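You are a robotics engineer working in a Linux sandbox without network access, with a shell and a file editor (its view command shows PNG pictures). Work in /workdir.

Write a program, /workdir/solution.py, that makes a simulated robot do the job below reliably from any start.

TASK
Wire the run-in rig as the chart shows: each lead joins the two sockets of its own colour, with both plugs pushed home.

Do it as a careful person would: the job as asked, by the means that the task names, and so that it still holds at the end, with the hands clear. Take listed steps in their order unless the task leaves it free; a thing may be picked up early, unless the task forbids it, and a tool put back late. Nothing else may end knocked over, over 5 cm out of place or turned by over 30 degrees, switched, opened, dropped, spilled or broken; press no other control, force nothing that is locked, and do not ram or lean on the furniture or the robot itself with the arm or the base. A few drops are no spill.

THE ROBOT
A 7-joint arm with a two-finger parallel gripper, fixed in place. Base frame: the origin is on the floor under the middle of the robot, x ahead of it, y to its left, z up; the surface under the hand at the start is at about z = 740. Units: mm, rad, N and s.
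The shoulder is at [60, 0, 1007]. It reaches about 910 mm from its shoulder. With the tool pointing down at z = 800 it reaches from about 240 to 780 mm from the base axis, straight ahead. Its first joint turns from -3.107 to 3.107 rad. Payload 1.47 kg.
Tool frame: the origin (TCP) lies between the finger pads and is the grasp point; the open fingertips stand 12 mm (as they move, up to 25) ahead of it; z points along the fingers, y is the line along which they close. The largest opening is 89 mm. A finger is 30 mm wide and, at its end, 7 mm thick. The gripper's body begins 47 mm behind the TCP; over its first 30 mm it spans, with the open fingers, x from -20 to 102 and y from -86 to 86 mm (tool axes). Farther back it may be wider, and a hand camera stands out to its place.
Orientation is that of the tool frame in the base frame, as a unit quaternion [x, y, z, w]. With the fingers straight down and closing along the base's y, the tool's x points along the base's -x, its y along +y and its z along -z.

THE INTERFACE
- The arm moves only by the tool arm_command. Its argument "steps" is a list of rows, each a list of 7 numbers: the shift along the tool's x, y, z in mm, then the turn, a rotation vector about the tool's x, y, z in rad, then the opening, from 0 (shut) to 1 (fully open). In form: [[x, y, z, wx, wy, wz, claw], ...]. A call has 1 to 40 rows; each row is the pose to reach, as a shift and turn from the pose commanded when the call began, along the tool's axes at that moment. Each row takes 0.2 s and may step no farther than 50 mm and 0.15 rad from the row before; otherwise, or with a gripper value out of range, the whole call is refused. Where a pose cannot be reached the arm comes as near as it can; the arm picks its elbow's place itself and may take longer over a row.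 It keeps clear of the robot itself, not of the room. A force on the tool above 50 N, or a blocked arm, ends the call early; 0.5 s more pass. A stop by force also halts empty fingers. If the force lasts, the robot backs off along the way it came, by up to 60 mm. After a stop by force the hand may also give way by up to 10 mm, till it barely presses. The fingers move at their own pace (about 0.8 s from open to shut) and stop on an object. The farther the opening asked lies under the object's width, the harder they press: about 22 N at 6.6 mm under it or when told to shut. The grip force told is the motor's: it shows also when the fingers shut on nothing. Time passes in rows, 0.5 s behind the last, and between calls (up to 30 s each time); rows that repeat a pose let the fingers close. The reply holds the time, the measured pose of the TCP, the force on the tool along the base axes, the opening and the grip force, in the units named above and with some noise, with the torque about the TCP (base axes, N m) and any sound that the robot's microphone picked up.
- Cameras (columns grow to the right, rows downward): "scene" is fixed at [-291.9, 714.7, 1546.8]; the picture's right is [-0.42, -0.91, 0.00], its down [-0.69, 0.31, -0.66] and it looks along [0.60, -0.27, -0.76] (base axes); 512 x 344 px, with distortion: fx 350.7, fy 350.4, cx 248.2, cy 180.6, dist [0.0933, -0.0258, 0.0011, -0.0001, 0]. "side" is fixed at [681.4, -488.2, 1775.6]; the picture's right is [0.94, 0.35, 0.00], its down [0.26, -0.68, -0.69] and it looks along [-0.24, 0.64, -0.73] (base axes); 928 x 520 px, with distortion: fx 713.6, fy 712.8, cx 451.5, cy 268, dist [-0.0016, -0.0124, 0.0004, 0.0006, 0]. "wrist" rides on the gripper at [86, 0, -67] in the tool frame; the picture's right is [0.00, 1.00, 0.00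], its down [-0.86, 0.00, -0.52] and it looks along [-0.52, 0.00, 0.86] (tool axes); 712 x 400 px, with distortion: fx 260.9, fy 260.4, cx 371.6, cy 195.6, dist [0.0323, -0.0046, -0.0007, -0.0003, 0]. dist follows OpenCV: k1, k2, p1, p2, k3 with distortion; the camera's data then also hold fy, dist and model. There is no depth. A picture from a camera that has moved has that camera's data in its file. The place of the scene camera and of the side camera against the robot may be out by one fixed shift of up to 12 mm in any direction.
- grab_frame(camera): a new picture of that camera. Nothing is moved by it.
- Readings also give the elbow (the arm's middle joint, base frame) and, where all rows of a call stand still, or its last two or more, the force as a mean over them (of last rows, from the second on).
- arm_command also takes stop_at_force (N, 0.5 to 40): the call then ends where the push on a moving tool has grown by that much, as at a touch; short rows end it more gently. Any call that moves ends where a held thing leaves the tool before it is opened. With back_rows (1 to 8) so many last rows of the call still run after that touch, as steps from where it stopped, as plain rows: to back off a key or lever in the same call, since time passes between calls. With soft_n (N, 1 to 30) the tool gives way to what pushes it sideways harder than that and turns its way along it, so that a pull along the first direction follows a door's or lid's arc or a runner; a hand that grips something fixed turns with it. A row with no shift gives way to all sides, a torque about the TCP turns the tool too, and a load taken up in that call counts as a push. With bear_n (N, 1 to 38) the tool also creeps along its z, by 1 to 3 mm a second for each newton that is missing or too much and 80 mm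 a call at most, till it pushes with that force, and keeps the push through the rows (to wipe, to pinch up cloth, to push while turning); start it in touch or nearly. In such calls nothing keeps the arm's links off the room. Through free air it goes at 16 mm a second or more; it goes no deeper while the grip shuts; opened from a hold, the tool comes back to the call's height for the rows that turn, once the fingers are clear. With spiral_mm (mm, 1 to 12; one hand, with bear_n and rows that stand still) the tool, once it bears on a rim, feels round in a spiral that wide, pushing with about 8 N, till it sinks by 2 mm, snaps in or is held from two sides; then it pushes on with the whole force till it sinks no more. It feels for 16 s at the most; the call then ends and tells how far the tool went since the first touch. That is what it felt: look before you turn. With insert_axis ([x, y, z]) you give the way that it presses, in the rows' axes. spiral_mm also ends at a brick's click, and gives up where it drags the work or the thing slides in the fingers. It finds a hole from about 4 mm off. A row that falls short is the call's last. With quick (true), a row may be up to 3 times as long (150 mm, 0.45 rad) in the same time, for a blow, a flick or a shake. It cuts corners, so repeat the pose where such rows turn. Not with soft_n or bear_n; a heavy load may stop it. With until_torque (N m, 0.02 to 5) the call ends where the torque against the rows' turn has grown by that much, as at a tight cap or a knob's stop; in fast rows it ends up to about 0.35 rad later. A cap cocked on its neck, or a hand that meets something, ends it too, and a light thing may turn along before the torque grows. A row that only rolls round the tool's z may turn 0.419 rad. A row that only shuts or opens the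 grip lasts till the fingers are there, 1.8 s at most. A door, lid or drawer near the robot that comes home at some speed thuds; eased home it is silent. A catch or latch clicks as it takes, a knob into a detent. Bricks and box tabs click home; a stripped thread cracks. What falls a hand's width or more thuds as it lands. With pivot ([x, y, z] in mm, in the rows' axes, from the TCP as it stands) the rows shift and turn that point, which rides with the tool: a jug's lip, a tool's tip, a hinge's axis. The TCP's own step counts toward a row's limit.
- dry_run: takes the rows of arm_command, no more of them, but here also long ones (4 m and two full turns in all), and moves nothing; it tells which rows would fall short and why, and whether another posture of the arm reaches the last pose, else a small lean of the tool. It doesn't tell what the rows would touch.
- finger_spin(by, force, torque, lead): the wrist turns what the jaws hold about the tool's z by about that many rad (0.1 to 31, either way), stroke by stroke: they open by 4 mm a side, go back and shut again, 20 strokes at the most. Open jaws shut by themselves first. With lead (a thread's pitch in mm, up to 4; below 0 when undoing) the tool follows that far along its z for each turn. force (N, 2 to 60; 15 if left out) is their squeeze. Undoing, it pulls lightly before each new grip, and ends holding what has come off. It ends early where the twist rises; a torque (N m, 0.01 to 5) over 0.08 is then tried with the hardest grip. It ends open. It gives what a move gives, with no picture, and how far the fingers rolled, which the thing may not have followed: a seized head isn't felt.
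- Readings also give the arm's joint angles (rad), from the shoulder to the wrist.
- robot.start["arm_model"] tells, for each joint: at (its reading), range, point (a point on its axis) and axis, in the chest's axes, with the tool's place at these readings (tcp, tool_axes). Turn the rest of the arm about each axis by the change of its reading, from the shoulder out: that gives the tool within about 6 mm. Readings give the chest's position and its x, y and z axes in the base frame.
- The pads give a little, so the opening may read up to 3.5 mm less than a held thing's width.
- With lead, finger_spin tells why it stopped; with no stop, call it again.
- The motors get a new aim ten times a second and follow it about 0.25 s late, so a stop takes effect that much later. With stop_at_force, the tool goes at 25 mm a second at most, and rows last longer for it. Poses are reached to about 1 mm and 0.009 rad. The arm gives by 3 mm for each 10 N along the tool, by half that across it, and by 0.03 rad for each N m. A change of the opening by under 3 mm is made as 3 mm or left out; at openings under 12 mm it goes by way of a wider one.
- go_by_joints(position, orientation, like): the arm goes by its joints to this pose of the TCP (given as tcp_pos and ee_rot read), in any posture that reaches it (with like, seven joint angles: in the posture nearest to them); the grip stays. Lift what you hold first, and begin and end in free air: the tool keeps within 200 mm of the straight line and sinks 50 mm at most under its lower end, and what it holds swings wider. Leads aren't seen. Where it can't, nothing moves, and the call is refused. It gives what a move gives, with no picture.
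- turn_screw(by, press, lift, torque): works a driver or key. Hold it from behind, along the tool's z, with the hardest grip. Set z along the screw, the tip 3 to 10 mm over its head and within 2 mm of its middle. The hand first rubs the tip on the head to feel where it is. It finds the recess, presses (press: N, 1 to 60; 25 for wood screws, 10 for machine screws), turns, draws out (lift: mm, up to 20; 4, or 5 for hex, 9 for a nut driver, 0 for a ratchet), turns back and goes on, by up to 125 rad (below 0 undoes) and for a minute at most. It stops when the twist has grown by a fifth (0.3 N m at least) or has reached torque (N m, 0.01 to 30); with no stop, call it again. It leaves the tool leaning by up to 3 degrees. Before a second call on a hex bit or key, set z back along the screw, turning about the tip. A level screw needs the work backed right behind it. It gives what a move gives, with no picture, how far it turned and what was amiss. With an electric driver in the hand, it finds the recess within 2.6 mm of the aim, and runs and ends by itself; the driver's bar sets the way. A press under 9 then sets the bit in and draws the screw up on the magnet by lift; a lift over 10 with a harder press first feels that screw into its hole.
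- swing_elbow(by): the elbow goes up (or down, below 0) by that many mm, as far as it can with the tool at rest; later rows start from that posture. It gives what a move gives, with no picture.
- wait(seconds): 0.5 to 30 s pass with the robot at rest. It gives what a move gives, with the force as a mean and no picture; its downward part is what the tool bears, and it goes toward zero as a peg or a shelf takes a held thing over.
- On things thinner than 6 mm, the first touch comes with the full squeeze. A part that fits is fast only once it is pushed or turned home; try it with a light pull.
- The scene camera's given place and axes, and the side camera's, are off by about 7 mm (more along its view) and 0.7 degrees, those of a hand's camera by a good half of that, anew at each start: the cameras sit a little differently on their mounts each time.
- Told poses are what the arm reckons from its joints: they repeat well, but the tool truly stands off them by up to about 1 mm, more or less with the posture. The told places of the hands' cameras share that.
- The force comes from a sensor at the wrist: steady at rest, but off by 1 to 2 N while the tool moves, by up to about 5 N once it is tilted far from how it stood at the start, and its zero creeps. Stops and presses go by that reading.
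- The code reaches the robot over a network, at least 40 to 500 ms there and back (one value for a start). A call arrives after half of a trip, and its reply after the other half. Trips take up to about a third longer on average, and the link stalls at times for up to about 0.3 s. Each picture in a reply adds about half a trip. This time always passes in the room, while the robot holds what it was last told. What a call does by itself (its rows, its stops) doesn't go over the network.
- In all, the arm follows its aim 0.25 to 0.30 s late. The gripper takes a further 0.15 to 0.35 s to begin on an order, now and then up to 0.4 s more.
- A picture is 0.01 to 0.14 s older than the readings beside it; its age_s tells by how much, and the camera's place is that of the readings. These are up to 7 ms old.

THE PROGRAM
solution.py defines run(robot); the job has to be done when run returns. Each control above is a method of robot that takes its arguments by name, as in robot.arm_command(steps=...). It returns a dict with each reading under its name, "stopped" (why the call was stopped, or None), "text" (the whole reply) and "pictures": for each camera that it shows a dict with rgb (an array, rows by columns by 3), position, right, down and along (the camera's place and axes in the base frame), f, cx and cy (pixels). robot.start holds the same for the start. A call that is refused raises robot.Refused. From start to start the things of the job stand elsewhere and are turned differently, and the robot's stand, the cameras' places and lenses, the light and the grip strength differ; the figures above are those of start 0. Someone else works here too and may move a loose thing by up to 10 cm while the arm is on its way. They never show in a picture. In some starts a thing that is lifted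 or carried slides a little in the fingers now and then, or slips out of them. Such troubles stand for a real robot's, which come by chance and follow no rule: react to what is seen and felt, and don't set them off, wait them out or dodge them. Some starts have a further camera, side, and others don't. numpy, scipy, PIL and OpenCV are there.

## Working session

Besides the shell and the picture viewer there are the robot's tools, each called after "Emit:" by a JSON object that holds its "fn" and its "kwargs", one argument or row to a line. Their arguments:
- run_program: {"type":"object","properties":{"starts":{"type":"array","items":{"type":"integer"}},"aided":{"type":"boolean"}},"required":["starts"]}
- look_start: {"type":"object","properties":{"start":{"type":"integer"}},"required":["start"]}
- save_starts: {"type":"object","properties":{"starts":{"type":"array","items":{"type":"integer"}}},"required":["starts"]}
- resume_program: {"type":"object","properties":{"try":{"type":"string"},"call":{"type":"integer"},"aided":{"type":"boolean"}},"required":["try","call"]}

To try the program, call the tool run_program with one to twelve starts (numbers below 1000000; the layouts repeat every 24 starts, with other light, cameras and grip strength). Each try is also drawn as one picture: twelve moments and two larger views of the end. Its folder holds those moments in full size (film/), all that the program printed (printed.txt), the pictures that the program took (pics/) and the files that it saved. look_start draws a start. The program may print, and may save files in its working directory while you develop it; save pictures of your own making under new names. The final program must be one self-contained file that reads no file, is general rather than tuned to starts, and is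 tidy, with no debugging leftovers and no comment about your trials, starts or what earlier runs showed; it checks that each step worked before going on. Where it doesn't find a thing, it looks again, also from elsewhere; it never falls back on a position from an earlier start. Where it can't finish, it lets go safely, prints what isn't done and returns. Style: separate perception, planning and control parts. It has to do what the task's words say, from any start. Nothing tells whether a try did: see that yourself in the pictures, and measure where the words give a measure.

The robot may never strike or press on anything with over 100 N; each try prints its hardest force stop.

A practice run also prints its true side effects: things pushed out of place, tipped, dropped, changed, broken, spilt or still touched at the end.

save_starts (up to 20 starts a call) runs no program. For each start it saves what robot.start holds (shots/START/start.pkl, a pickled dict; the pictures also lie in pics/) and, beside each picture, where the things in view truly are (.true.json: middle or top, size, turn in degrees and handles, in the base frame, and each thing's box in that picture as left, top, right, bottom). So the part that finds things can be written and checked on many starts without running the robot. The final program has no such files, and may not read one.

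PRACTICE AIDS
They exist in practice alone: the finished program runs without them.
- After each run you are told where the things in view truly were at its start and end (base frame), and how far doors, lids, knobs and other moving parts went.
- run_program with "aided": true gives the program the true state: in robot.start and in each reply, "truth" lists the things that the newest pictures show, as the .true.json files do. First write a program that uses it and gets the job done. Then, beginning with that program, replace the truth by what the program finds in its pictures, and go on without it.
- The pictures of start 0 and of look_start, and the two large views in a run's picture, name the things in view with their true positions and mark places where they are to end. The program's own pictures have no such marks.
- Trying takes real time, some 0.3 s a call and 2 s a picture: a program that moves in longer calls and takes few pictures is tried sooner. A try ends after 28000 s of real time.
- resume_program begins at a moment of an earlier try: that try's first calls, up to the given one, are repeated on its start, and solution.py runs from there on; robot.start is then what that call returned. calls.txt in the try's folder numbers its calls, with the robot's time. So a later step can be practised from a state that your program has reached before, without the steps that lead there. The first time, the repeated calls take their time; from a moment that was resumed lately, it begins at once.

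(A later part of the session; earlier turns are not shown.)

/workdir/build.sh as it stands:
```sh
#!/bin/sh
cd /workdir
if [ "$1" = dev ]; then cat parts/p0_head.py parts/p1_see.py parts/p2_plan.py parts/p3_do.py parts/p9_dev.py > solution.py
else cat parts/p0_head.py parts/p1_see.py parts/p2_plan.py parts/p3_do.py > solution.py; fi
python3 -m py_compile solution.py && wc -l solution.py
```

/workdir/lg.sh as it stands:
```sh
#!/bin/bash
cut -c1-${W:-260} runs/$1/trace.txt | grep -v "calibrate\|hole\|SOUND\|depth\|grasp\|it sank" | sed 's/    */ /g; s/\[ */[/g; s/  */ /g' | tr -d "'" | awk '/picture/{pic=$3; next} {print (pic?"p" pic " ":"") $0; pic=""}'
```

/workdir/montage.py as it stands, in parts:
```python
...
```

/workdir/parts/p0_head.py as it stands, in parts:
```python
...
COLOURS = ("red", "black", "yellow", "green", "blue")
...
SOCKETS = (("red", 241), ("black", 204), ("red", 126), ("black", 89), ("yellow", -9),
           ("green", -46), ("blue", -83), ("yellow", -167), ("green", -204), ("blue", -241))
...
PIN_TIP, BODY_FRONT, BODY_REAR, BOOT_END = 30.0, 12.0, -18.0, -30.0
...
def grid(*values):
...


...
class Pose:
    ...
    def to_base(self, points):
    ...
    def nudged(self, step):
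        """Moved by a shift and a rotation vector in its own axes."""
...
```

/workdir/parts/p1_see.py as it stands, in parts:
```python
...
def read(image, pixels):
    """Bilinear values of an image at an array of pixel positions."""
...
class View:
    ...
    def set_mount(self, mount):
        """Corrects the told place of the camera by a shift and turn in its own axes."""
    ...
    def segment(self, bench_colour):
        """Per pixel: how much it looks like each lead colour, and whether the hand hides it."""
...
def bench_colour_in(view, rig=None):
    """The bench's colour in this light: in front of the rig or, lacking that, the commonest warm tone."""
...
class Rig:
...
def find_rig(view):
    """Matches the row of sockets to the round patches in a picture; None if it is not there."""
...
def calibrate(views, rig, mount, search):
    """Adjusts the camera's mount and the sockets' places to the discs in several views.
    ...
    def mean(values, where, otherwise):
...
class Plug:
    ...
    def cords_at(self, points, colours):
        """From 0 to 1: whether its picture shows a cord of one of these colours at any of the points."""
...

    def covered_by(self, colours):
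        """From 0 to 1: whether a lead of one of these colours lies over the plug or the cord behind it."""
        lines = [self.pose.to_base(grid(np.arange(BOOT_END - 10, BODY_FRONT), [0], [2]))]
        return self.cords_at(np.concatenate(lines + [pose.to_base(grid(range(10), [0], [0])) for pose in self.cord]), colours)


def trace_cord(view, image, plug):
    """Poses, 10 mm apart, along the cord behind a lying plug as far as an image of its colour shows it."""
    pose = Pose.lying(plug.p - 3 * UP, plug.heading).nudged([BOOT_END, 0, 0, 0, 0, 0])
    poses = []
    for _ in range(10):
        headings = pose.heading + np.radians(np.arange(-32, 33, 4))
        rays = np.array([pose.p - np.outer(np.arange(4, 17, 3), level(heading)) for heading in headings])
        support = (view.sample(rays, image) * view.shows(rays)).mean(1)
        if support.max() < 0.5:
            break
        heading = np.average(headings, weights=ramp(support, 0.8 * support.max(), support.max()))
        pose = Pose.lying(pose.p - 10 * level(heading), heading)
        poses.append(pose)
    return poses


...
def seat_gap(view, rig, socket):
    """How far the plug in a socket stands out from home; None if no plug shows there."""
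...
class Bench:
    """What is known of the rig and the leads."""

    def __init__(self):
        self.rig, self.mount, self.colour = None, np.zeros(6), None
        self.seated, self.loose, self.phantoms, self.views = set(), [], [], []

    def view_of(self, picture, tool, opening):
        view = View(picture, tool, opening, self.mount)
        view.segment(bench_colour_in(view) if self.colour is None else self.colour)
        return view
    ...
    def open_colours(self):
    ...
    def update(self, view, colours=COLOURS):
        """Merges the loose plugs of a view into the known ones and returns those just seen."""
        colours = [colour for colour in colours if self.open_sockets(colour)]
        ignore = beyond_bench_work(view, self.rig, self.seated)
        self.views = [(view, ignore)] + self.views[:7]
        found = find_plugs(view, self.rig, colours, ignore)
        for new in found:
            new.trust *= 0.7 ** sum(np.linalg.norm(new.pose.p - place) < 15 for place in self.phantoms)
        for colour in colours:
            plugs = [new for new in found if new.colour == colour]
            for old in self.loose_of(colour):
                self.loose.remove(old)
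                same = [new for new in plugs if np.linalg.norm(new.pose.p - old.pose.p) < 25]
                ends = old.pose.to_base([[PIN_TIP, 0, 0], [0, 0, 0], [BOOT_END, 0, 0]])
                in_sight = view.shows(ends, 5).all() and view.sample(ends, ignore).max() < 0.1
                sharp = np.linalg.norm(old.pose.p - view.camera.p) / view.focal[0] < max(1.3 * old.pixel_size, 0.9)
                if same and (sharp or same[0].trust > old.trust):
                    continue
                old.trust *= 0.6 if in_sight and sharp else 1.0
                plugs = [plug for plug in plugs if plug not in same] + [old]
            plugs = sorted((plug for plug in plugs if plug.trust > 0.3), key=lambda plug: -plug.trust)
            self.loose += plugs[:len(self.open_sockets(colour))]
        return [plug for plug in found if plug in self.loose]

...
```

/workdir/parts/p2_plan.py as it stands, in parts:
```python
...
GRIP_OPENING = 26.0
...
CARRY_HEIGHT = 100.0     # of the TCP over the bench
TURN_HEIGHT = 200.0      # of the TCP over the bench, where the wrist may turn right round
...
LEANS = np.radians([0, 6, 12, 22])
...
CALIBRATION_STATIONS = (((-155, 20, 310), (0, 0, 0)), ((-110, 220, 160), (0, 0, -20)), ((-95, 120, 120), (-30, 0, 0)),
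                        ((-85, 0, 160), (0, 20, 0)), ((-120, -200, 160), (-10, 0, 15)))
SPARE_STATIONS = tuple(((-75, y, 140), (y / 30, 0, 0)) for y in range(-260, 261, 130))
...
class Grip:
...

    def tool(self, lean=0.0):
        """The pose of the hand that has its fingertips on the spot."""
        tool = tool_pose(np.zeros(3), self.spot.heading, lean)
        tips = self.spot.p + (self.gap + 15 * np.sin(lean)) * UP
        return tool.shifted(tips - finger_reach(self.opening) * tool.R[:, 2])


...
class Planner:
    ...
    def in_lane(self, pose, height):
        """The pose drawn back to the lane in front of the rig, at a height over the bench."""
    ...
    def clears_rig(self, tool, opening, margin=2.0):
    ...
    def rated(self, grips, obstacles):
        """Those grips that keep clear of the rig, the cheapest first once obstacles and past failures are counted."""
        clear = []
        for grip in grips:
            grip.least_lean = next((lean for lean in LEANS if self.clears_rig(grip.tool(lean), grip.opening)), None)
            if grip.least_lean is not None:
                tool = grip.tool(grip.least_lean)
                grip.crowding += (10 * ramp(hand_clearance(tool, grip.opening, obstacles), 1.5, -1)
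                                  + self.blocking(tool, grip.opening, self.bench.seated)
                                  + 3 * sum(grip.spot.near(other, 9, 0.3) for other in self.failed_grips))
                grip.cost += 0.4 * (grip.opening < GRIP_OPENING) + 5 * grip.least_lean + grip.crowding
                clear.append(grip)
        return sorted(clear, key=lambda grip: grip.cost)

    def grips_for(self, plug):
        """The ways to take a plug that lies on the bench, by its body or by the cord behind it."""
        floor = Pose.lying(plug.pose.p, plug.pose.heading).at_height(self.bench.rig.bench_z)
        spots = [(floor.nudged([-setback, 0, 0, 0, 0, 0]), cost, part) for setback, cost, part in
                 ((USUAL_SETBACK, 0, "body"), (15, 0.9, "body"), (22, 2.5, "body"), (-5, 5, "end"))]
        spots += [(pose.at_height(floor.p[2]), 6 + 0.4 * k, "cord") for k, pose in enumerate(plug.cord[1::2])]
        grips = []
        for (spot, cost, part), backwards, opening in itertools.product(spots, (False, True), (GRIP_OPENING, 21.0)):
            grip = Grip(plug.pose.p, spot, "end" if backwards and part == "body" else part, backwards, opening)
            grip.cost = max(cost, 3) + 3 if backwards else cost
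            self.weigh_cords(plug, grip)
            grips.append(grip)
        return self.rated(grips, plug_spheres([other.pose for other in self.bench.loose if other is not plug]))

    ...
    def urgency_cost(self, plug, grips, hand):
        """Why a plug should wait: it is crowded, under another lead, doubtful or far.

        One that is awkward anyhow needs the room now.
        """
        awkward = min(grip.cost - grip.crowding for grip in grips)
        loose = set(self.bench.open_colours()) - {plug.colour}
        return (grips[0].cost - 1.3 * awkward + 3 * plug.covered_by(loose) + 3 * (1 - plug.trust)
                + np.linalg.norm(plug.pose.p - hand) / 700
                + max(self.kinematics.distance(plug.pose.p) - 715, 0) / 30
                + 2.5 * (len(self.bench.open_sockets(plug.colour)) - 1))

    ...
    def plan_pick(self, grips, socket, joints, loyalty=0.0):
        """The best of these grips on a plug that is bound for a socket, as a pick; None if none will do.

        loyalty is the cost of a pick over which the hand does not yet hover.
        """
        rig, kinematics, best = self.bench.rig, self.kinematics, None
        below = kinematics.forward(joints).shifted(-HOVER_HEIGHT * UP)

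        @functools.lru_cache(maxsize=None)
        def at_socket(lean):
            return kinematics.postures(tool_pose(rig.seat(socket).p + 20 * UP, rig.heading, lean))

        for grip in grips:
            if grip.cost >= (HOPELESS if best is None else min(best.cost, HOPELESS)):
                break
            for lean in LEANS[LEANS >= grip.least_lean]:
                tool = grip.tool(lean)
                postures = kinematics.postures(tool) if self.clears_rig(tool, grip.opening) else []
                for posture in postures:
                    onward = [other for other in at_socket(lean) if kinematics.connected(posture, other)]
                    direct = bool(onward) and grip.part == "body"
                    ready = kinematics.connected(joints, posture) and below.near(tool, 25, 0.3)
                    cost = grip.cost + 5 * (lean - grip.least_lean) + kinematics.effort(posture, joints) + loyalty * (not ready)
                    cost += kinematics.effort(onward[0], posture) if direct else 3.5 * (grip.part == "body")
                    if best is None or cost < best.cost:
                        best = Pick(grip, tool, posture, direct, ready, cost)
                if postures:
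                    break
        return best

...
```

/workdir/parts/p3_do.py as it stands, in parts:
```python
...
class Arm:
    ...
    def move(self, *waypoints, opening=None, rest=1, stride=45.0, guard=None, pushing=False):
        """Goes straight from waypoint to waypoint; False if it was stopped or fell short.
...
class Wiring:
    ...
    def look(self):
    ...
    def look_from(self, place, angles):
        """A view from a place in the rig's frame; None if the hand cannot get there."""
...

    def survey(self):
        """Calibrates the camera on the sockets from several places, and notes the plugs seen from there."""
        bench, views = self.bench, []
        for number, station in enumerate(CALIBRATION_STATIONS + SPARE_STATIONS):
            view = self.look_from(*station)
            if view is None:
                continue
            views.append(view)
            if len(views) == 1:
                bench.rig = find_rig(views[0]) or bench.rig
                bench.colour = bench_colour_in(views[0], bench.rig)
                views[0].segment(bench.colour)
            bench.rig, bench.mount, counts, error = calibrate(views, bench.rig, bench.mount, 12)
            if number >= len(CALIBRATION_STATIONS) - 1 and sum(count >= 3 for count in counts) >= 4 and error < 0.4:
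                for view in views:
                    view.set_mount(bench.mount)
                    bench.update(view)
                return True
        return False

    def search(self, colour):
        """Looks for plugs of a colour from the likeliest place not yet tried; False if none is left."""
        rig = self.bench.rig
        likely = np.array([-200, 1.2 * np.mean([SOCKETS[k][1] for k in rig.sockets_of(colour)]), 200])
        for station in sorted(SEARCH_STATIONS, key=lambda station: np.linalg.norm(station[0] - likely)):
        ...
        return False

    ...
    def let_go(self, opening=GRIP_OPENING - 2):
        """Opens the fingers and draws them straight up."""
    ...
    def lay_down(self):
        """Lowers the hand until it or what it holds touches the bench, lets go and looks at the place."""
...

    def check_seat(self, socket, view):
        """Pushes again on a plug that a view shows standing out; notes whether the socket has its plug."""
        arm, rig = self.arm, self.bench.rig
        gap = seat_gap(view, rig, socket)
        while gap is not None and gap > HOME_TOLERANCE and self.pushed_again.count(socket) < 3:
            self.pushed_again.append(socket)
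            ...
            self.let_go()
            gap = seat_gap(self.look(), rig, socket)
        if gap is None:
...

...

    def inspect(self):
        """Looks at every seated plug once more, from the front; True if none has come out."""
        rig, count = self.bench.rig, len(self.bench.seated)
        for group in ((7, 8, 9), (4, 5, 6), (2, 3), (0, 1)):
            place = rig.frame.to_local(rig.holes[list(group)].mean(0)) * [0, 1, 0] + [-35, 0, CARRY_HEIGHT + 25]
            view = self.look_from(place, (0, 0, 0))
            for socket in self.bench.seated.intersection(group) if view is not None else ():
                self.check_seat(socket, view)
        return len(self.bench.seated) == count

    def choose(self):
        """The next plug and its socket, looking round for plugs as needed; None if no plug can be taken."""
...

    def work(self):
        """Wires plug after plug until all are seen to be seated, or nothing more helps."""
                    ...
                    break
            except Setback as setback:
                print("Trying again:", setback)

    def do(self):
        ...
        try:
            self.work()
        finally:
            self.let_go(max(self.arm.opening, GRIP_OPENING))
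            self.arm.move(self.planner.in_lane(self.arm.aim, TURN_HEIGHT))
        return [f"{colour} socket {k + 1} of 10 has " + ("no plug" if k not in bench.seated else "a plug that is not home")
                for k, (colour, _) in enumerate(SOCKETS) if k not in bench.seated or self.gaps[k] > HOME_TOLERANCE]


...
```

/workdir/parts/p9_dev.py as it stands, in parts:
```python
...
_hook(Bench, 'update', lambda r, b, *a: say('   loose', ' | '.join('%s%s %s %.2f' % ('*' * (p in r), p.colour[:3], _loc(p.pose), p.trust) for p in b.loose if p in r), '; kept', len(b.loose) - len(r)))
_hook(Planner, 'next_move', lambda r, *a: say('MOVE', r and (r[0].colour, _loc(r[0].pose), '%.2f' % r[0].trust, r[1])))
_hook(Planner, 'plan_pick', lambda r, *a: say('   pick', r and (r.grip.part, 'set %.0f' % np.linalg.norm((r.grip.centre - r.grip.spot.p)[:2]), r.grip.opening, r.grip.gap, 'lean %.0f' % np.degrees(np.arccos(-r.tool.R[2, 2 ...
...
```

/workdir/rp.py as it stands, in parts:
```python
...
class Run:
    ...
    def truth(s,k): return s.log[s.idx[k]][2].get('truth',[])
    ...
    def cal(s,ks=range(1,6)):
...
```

View /workdir/tmp/m.png

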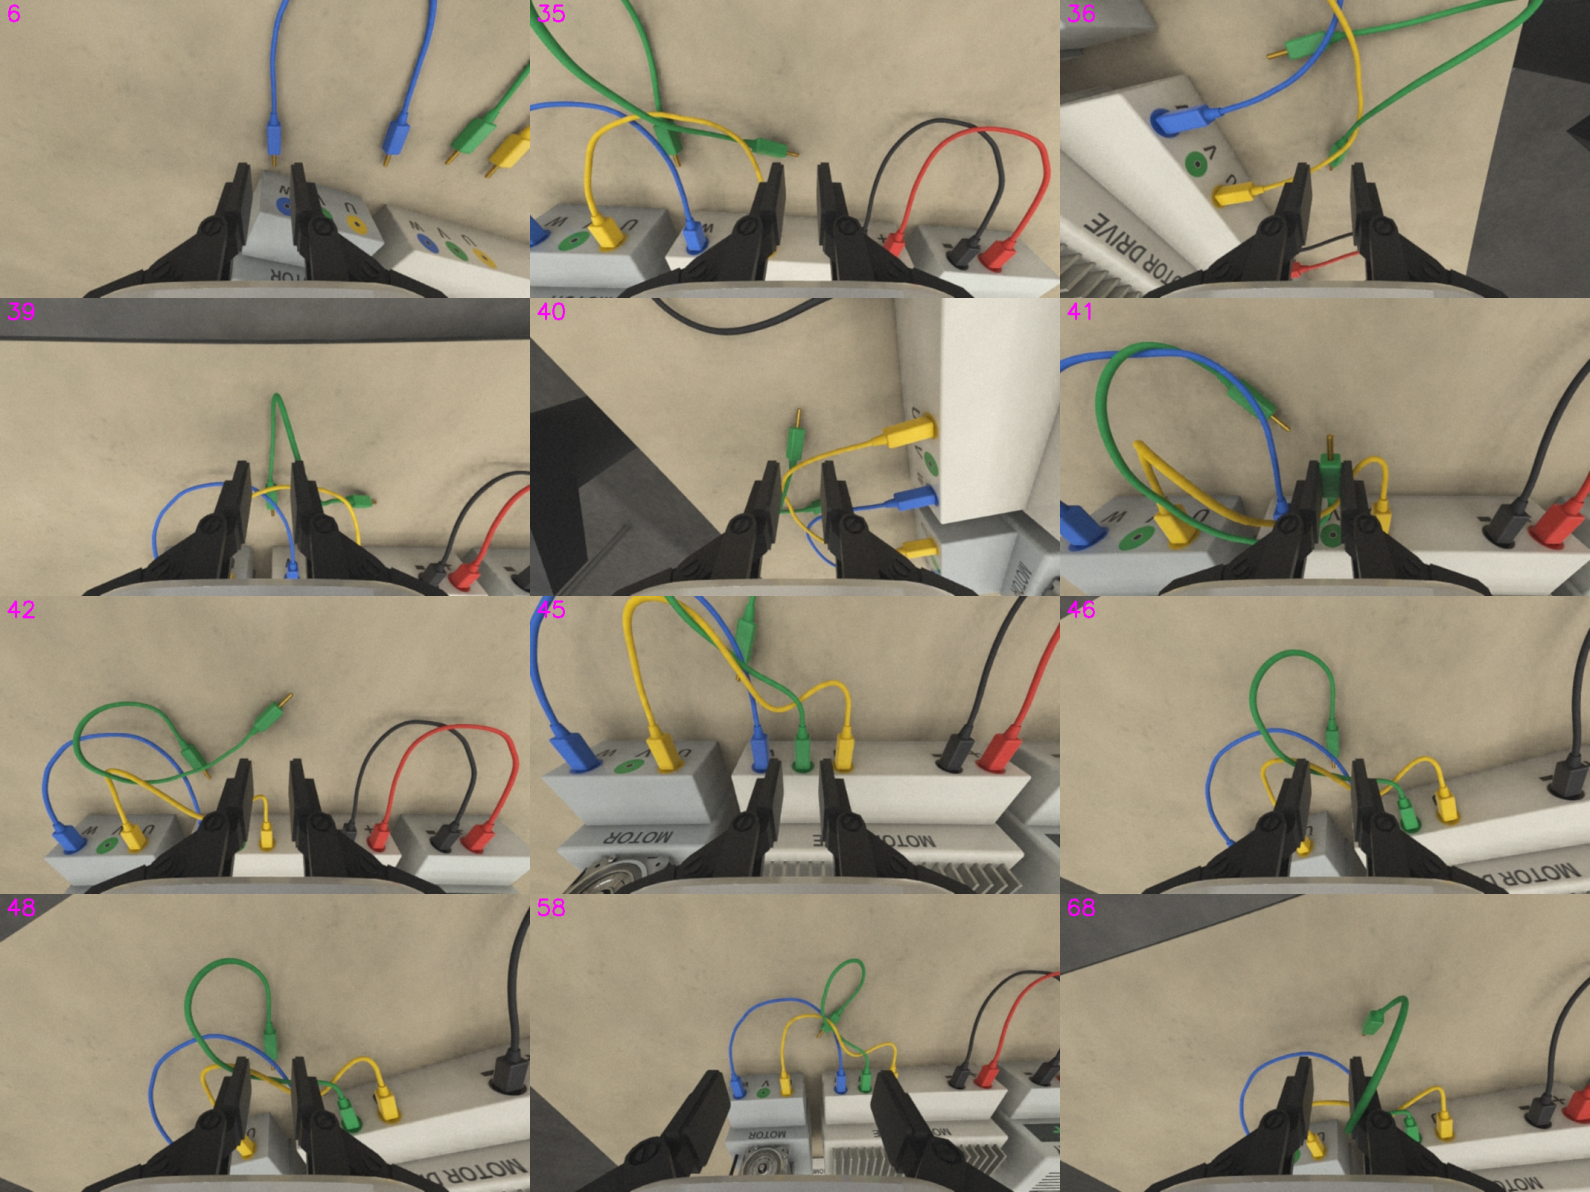

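```bash
cd /workdir; ./lg.sh 011_start24 | sed -n '7,200p' | cut -c1-170 | grep -B14 -A30 "missed"; python3 t_states.py 011_start{9,10,11,24,25,26,31}; grep -c SPIRAL runs/011*/trace.txt; grep -h "real" runs/011*/trace.txt; grep -h " gap " runs/011*/trace.txt | awk '{print $3, $4}' | sort -k2 -g | tail -8
```

```text
 417.6 shut 12.9
p36  433.8 pin [-0.1 0. 2. ] pitch 2.1
p37  446.7 gap 0 -0.1
 446.7 loose *red [-3.4 353.3 6.7] h42 0.98 ; kept 0
 446.7 MOVE (red, [-3.4 353.3 6.7] h42, 0.98, 2)
 446.7 pick (body, set 15, 21.0, 5.3, lean 0, direct, , 2.5 3.8 4.0, [0.7 -3. ])
p38  451.2 loose *red [-3. 353.7 6.7] h43 0.99 ; kept 0
 451.2 pick (cord, set 70, 26.0, 0.8, lean 0, STAGE, , 0.0 6.4 7.0, [0.3 -3. ])
p39  455.2 loose *red [-3.6 353.3 6.7] h43 0.98 ; kept 0
 455.2 pick (body, set 15, 21.0, 1.5, lean 22, direct, , 0.5 3.8 5.9, [0.4 -3. ])
p40  459.2 loose *red [-3.4 353. 6.7] h42 0.99 ; kept 0
 459.2 pick (body, set 22, 21.0, 5.3, lean 22, direct, , 2.6 7.4 7.5, [0.3 -3. ])
 467.7 shut 2.5
p41  471.6 loose *red [-3. 352.9 6.7] h42 0.98 ; kept 0
 471.6 SETBACK missed a red plug
 471.6 MOVE (red, [-3. 352.9 6.7] h42, 0.98, 2)
 471.6 pick (cord, set 70, 26.0, 0.8, lean 0, STAGE, , 0.0 6.4 6.5, [0.4 -3. ])
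p42  475.7 loose *red [-3.2 353. 6.7] h42 0.98 ; kept 0
 475.7 pick (cord, set 70, 26.0, 0.8, lean 0, STAGE, , 0.0 6.4 6.5, [0.4 -3. ])
 484.5 shut 3.1
 484.5 set down [-100. 300. 6.5] h0
p43  498.9 loose *red [-108.6 315.2 6.5] h50 0.74 ; kept 0
 498.9 MOVE (red, [-108.6 315.2 6.5] h50, 0.74, 2)
 498.9 pick (body, set 8, 26.0, 1.5, lean 0, direct, , 0.0 0.0 0.2, [0.6 -3. ])
p44  503.1 loose *red [-108.2 315.8 6.8] h50 0.99 ; kept 0
 503.1 pick (body, set 8, 26.0, 1.5, lean 0, direct, , 0.7 0.7 0.9, [0.6 -3. ])
 511.9 shut 12.9
p45  526.1 pin [-0.3 -0. 0.7] pitch 1.2
p46  539.9 gap 2 -0.5
 539.9 loose ; kept 0
 539.9 MOVE None
p47  543.9 gap 8 -0.2
 543.9 gap 9 -0.2
 543.9 gap 7 1.0
p48  547.0 gap 4 0.7
 547.0 gap 5 -0.1
 547.0 gap 6 -0.3
p49  550.3 gap 2 -0.2
 550.3 gap 3 -0.3
p50  553.2 gap 0 -0.2
 553.2 gap 1 -0.2
011_start11 11 yellow plug [565.0, 208.0, 748.0] -6.0 84
011_start24 46 red plug [327.0, 533.0, 786.0] 165.0 90
011_start26 15 black plug [506.0, 185.0, 748.0] -62.0 80
011_start26 31 black plug [508.0, 190.0, 748.0] -24.0 83
011_start26 37 black plug [419.0, 181.0, 764.0] -76.0 40
011_start31 12 black plug [444.0, 269.0, 749.0] -70.0 98
011_start31 18 yellow plug [462.0, 320.0, 748.0] 2.0 85
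runs/011_start10/trace.txt:4
runs/011_start11/trace.txt:2
runs/011_start24/trace.txt:0
runs/011_start25/trace.txt:1
runs/011_start26/trace.txt:2
runs/011_start31/trace.txt:2
runs/011_start8/trace.txt:0
runs/011_start9/trace.txt:2
 546.7 real 1158 pictures 48
 518.9 real 1024 pictures 44
 558.7 real 1081 pictures 50
 489.1 real 951 pictures 44
 505.1 real 1050 pictures 48
 488.3 real 1006 pictures 48
 729.0 real 1464 pictures 76
 448.3 real 921 pictures 44
7 1.3
8 1.3
9 1.3
9 1.3
7 1.4
7 1.4
7 1.5
7 6.7
```

```bash
cd /workdir; grep -l "gap 7 6.7" runs/011*/trace.txt; f=$(grep -l "gap 7 6.7" runs/011*/trace.txt); grep -B16 -A14 "gap 7 6.7" $f | cut -c1-180; for s in 8 9 10 11 24 25 26 31; do echo $s $(grep -h " gap " runs/011_start$s/trace.txt | awk '{printf "%s:%s ", $3, $4}'); done
```

```text
runs/011_start11/trace.txt
 108.8    gap 5 -0.3
 108.8    loose *yel [ -24.1 -122.6    7.3] h42 0.97 ; kept 7
 108.8 MOVE ('yellow', '[ -24.1 -122.6    7.3] h42', '0.97', 7)
 108.8    pick ('body', 'set 8', 26.0, 1.5, 'lean 22', 'direct', '', '0.0 1.9 2.0', '[0.4 1.5]')
 116.4    picture 12 call 44
 116.4    loose *yel [ -22.4 -120.7    6.5] h38 0.98 | *yel [-109.4  -39.7    6.6] h40 0.93 ; kept 6
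 116.4    pick ('body', 'set 8', 26.0, 1.5, 'lean 22', 'direct', '', '0.1 2.0 2.1', '[0.4 1.6]')
 125.0    shut 12.8
 125.0    grasp [-7.1 -0.  29.4]
 134.7    picture 13 call 50
 134.7    pin [-0. -0. -0.] pitch -0.0
 134.7    hole [-0.   0.2 -0.2]
 139.8    depth [5.4 0.  1.2] F [-1.7 -0.7  2.6]
 142.2    STOP call 53 force [3.2, 1.0, -1.8] 12.8
 147.2    depth [14.3 -0.2 -2.8] F [ 3.  -0.1 -2.8]
 150.8    picture 14 call 59
 150.8    gap 7 6.7
 158.4    shut 13.1
 160.7    SOUND snap
 165.6    picture 15 call 67
 165.6    gap 7 0.7
 165.6    loose  ; kept 7
 165.6 MOVE ('red', '[-37.1 184.4   6.8] h-4', '0.99', 2)
 165.6    pick ('body', 'set 8', 26.0, 1.5, 'lean 0', 'direct', '', '0.0 0.0 0.4', '[-0.7  3. ]')
 169.7    picture 16 call 69
 169.7    loose *red [-33.9 300.5   7.1] h-3 0.99 | *red [-37.3 185.    6.8] h-2 0.99 ; kept 5
 169.7    pick ('body', 'set 15', 26.0, 1.5, 'lean 0', 'direct', '', '0.0 0.9 1.3', '[-0.7  3. ]')
 177.8    shut 12.8
 177.8    grasp [-16.1  -0.   20.6]
 188.1    picture 17 call 75
 188.1    pin [-0.2 -0.   1.9] pitch 2.4
8 9:-0.5 6:-0.5 3:-0.5 1:-0.2 2:-0.6 0:-0.4 7:-0.1 4:-0.1 5:-0.4 8:-0.3 8:-0.2 9:-0.3 7:1.0 4:-0.1 5:0.0 6:-0.4 2:-0.3 3:-0.4 0:-0.3 1:-0.3
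9 3:-0.4 1:-0.3 2:-0.4 0:-0.6 7:1.0 4:-0.5 8:1.3 6:-0.5 9:1.3 5:-0.3 8:1.1 9:1.1 7:1.4 4:0.9 5:-0.2 6:0.1 2:-0.2 3:-0.2 0:-0.2 1:-0.1
10 5:0.0 2:0.3 1:-0.1 0:-0.2 9:-0.3 8:-0.3 6:-0.3 4:-0.1 3:0.0 7:1.5 8:-0.3 9:-0.2 7:0.9 4:1.1 5:0.5 6:-0.4 2:0.0 3:0.1 0:-0.2 1:0.0
11 8:-0.4 5:-0.3 7:6.7 7:0.7 2:-0.3 6:-0.2 9:-0.6 3:-0.2 0:-0.2 4:-0.2 1:-0.3 8:-0.5 9:-0.6 7:0.9 4:0.0 5:-0.3 6:-0.4 2:-0.5 3:-0.2 0:-0.2 1:-0.2
24 8:0.1 5:0.1 6:-0.4 9:-0.4 3:-0.4 1:-0.1 4:-0.2 7:1.2 0:-0.1 2:-0.5 8:-0.2 9:-0.2 7:1.0 4:0.7 5:-0.1 6:-0.3 2:-0.2 3:-0.3 0:-0.2 1:-0.2
25 8:-0.3 6:-0.1 9:-0.1 5:-0.5 7:1.0 4:-0.2 3:-0.6 2:-0.3 1:-0.4 0:-0.5 8:0.1 9:-0.2 7:1.1 4:-0.1 5:-0.5 6:-0.6 2:-0.4 3:-0.5 0:-0.5 1:-0.6
26 8:-0.4 7:0.8 4:-0.4 2:-0.2 0:-0.3 6:-0.5 9:-0.4 1:0.1 3:0.1 5:-0.3 8:-0.3 9:-0.3 7:0.8 4:0.7 5:-0.4 6:-0.2 2:-0.1 3:0.0 0:-0.2 1:0.2
31 1:0.3 8:-0.5 7:1.3 4:0.9 5:-0.4 6:-0.2 2:-0.3 0:0.1 3:-0.4 9:1.3 8:0.6 9:-0.3 7:1.4 4:0.9 5:0.7 6:-0.2 2:-0.1 3:-0.2 0:0.1 1:-0.2
```

```bash
cd /workdir; python3 - <<'E'
def sub(s,a,b,n=1):
    assert s.count(a)>=1,a
    return s.replace(a,b,n)
p='parts/p1_see.py'; s=open(p).read()
s=sub(s,"    for _ in range(10):\n        headings","    for _ in range(16):\n        headings")
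s=sub(s,'''    def covered_by(self, colours):
        """From 0 to 1: whether a lead of one of these colours lies over the plug or the cord behind it."""
        lines = [self.pose.to_base(grid(np.arange(BOOT_END - 10, BODY_FRONT), [0], [2]))]
        return self.cords_at(np.concatenate(lines + [pose.to_base(grid(range(10), [0], [0])) for pose in self.cord]), colours)
''','''    def covered_by(self, colour):
        """Whether the lead of this colour lies over the plug or the cord behind it."""
        lines = [self.pose.to_base(grid(np.arange(BOOT_END, BODY_FRONT), [0], [2]))]
        lines += [pose.to_base(grid(range(10), [0], [0])) for pose in self.cord]
        return self.cords_at(np.concatenate(lines), {colour}) > 0.5
''')
s=sub(s,'''    """What is known of the rig and the leads."""
''','''    """What is known of the rig and the leads; crossings holds pairs of colours, the upper lead first."""
''')
s=sub(s,"self.seated, self.loose, self.phantoms, self.views = set(), [], [], []","self.seated, self.crossings, self.loose, self.phantoms, self.views = set(), set(), [], [], []")
s=sub(s,'''for place in self.phantoms)
''','''for place in self.phantoms)
            self.crossings |= {(upper, new.colour) for upper in COLOURS if upper != new.colour and new.covered_by(upper)}
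''')
open(p,'w').write(s)

p='parts/p2_plan.py'; s=open(p).read()
s=sub(s,"enumerate(plug.cord[1::2])","enumerate(plug.cord[1:10:2])")
s=sub(s,'''        loose = set(self.bench.open_colours()) - {plug.colour}
        return (grips[0].cost - 1.3 * awkward + 3 * plug.covered_by(loose) + 3 * (1 - plug.trust)
''','''        covered = any((upper, plug.colour) in self.bench.crossings for upper in self.bench.open_colours())
        return (grips[0].cost - 1.3 * awkward + 4 * covered + 3 * (1 - plug.trust)
''')
s=sub(s,'''    def tool(self, lean=0.0):
        """The pose of the hand that has its fingertips on the spot."""''','''    def leans(self):
        """The leans of the hand at which the fingertips still reach well down the sides of the body."""
        setback = np.linalg.norm((self.centre - self.spot.p)[:2]) * (self.part != "cord")
        return LEANS[self.gap + (setback + 5) * np.sin(LEANS) < 9.5]

    def tool(self, lean=0.0):
        """The pose of the hand that has its fingertips on the spot."""''')
s=sub(s,"next((lean for lean in LEANS if self.clears_rig(grip.tool(lean), grip.opening)), None)","next((lean for lean in grip.leans() if self.clears_rig(grip.tool(lean), grip.opening)), None)")
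s=sub(s,"for lean in LEANS[LEANS >= grip.least_lean]:","for lean in (lean for lean in grip.leans() if lean >= grip.least_lean):")
open(p,'w').write(s)

p='parts/p3_do.py'; s=open(p).read()
i=s.index('    def survey(self):'); j=s.index('    def search(')
s=s[:i]+'''    def survey(self):
        """Calibrates the camera on the sockets from several places, and notes the plugs seen from there."""
        bench, views, good_views, error = self.bench, [], 0, np.inf
        for station in CALIBRATION_STATIONS + SPARE_STATIONS:
            if station in SPARE_STATIONS and good_views >= 4 and error < 0.4:
                break
            view = self.look_from(*station)
            if view is None:
                continue
            if not views:
                bench.rig = find_rig(view) or bench.rig
                bench.colour = bench_colour_in(view, bench.rig)
                view.segment(bench.colour)
            views.append(view)
            bench.rig, bench.mount, counts, error = calibrate(views, bench.rig, bench.mount, 12)
            good_views = sum(count >= 3 for count in counts)
        for view in views:
            view.set_mount(bench.mount)
            bench.update(view)
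        return good_views >= 2 and error < 1

'''+s[j:]
s=sub(s,'''    def check_seat(self, socket, view):
        """Pushes again on a plug that a view shows standing out; notes whether the socket has its plug."""
        arm, rig = self.arm, self.bench.rig
        gap = seat_gap(view, rig, socket)
''','''    def look_at_sockets(self, left):
        return self.look_from((-35, left, CARRY_HEIGHT + 25), (0, 0, 0))

    def gap_at(self, socket, view):
        """How far a socket's plug stands out; None if it shows neither in the view nor from either side."""
        views = itertools.chain([view], (self.look_at_sockets(SOCKETS[socket][1] + side) for side in (40, -40)))
        gaps = (seat_gap(view, self.bench.rig, socket) for view in views if view is not None)
        return next((gap for gap in gaps if gap is not None), None)

    def check_seat(self, socket, view):
        """Pushes again on a plug that a view shows standing out; notes whether the socket has its plug."""
        arm, rig = self.arm, self.bench.rig
        gap = self.gap_at(socket, view)
''')
s=sub(s,"gap = seat_gap(self.look(), rig, socket)","gap = self.gap_at(socket, self.look())")
i=s.index('    def inspect(self):'); j=s.index('    def choose(')
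s=s[:i]+'''    def inspect(self):
        """Looks at every seated plug once more, from the front; True if none has come out."""
        count = len(self.bench.seated)
        for group in ((7, 8, 9), (4, 5, 6), (2, 3), (0, 1)):
            view = self.look_at_sockets(np.mean([SOCKETS[socket][1] for socket in group]))
            for socket in self.bench.seated.intersection(group):
                self.check_seat(socket, view)
        return len(self.bench.seated) == count

'''+s[j:]
s=sub(s,'''            except Setback as setback:
                print("Trying again:", setback)
''','''            except (Setback, self.arm.robot.Refused, ValueError, cv2.error) as setback:
                print("Trying again:", setback)
                if self.arm.claw == 0:
                    self.lay_down()
''')
s=sub(s,'''        try:
            self.work()
        finally:
            self.let_go(max(self.arm.opening, GRIP_OPENING))
            self.arm.move(self.planner.in_lane(self.arm.aim, TURN_HEIGHT))
''','''        self.work()
        self.arm.move(self.planner.in_lane(self.arm.aim, TURN_HEIGHT))
''')
open(p,'w').write(s)
p='parts/p9_dev.py'; s=open(p).read()
s=sub(s,"'%.2f' % r[0].trust, r[1])))","'%.2f' % r[0].trust, r[1]), [u[:3] + '>' + l[:3] for u, l in a[0].bench.crossings if {u, l} <= set(a[0].bench.open_colours())]))")
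open(p,'w').write(s)
E
./build.sh dev; python3 - <<'E'
from rp import *
for n in ('011_start8','011_start9','011_start10','011_start11','011_start24','011_start25','011_start26','011_start31','009_start3','009_start5','009_start6','009_start28'):
    r=Run(n).cal()
    for k in range(1,6): r.b.update(r.view(k))
    print(n,r.b.crossings,[(t['name'][:3],t['top_z']) for t in r.truth(1) if 'lead' in t['name']],[len(p.cord) for p in r.b.loose])
E
```

```text
1673 solution.py
011_start8 {('green', 'yellow')} [('red', 746.0), ('bla', 746.0), ('yel', 746.0), ('gre', 747.0), ('blu', 746.0)] [9, 10, 5, 0, 16, 7, 16, 7, 16, 16]
011_start9 {('green', 'yellow')} [('red', 746.0), ('bla', 746.0), ('yel', 746.0), ('gre', 746.0), ('blu', 746.0)] [16, 9, 8, 2, 16, 16, 2, 5, 16, 16]
011_start10 {('green', 'yellow')} [('red', 746.0), ('bla', 746.0), ('yel', 746.0), ('gre', 747.0), ('blu', 746.0)] [16, 16, 4, 3, 5, 7, 4, 8, 16, 16]
011_start11 set() [('red', 746.0), ('bla', 746.0), ('yel', 747.0), ('gre', 746.0), ('blu', 746.0)] [3, 4, 3, 8, 5, 16, 7, 9, 16, 16]
011_start24 {('black', 'yellow')} [('red', 746.0), ('bla', 748.0), ('yel', 746.0), ('gre', 746.0), ('blu', 746.0)] [16, 16, 2, 4, 8, 1, 8, 3, 16, 16]
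011_start25 {('red', 'black'), ('green', 'yellow')} [('red', 746.0), ('bla', 746.0), ('yel', 746.0), ('gre', 747.0), ('blu', 746.0)] [8, 16, 2, 0, 1, 6, 7, 1, 16, 16]
011_start26 {('black', 'yellow')} [('red', 746.0), ('bla', 747.0), ('yel', 746.0), ('gre', 746.0), ('blu', 746.0)] [8, 5, 11, 4, 16, 5, 4, 2, 16, 16]
011_start31 set() [('red', 746.0), ('bla', 746.0), ('yel', 746.0), ('gre', 746.0), ('blu', 746.0)] [8, 4, 16, 0, 7, 12, 9, 16, 16]
009_start3 set() [('red', 747.0), ('bla', 746.0), ('yel', 746.0), ('gre', 746.0), ('blu', 746.0)] [1, 1, 2, 3, 5, 3, 6, 5, 8, 7]
009_start5 {('yellow', 'black'), ('yellow', 'green')} [('red', 746.0), ('bla', 746.0), ('yel', 747.0), ('gre', 746.0), ('blu', 746.0)] [2, 9, 1, 1, 6, 16, 16, 16, 16]
009_start6 {('green', 'yellow')} [('red', 746.0), ('bla', 746.0), ('yel', 746.0), ('gre', 747.0), ('blu', 746.0)] [16, 16, 3, 3, 2, 6, 4, 1, 16, 16]
009_start28 set() [('red', 747.0), ('bla', 746.0), ('yel', 746.0), ('gre', 746.0), ('blu', 746.0)] [7, 4, 6, 4, 16, 16, 3, 12, 16, 16]
```

```bash
cd /workdir; python3 - <<'E'
def sub(s,a,b,n=1):
    assert s.count(a)>=1,a
    return s.replace(a,b,n)
p='parts/p1_see.py'; s=open(p).read()
s=sub(s,'''        lines = [self.pose.to_base(grid(np.arange(BOOT_END, BODY_FRONT), [0], [2]))]
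        lines += [pose.to_base(grid(range(10), [0], [0])) for pose in self.cord]
        return self.cords_at(np.concatenate(lines), {colour}) > 0.5
''','''        last = self.cord[-1] if self.cord else self.pose.nudged([BOOT_END, 0, -2, 0, 0, 0])
        lines = [self.pose.to_base(grid(np.arange(BOOT_END, BODY_FRONT), [0], [2]))]
        lines += [pose.to_base(grid(range(10), [0], [0])) for pose in self.cord + [last.nudged([-12, 0, 0, 0, 0, 0])]]
        return self.cords_at(np.concatenate(lines), {colour}) > 0.5
''')
open(p,'w').write(s)
E
./build.sh dev; python3 - <<'E'
from rp import *
for n in ('011_start8','011_start9','011_start10','011_start11','011_start24','011_start25','011_start26','011_start31','009_start3','009_start5','009_start6','009_start28'):
    r=Run(n).cal(); out=[]
    for k in range(1,6): r.b.update(r.view(k))
    print(n,r.b.crossings,[t['name'][:3] for t in r.truth(1) if 'lead' in t['name'] and t['top_z']>746],len(r.b.loose))
E
```

```text
1674 solution.py
011_start8 {('green', 'yellow')} ['gre'] 10
011_start9 {('green', 'yellow')} [] 10
011_start10 {('green', 'yellow')} ['gre'] 10
011_start11 {('yellow', 'green')} ['yel'] 10
011_start24 {('black', 'yellow')} ['bla'] 10
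011_start25 {('red', 'black'), ('green', 'yellow')} ['gre'] 10
011_start26 {('black', 'yellow')} ['bla'] 10
011_start31 {('yellow', 'black')} [] 9
009_start3 {('red', 'black')} ['red'] 10
009_start5 {('red', 'black'), ('yellow', 'green'), ('yellow', 'black')} ['yel'] 9
009_start6 {('green', 'yellow')} ['gre'] 10
009_start28 set() ['red'] 10
```

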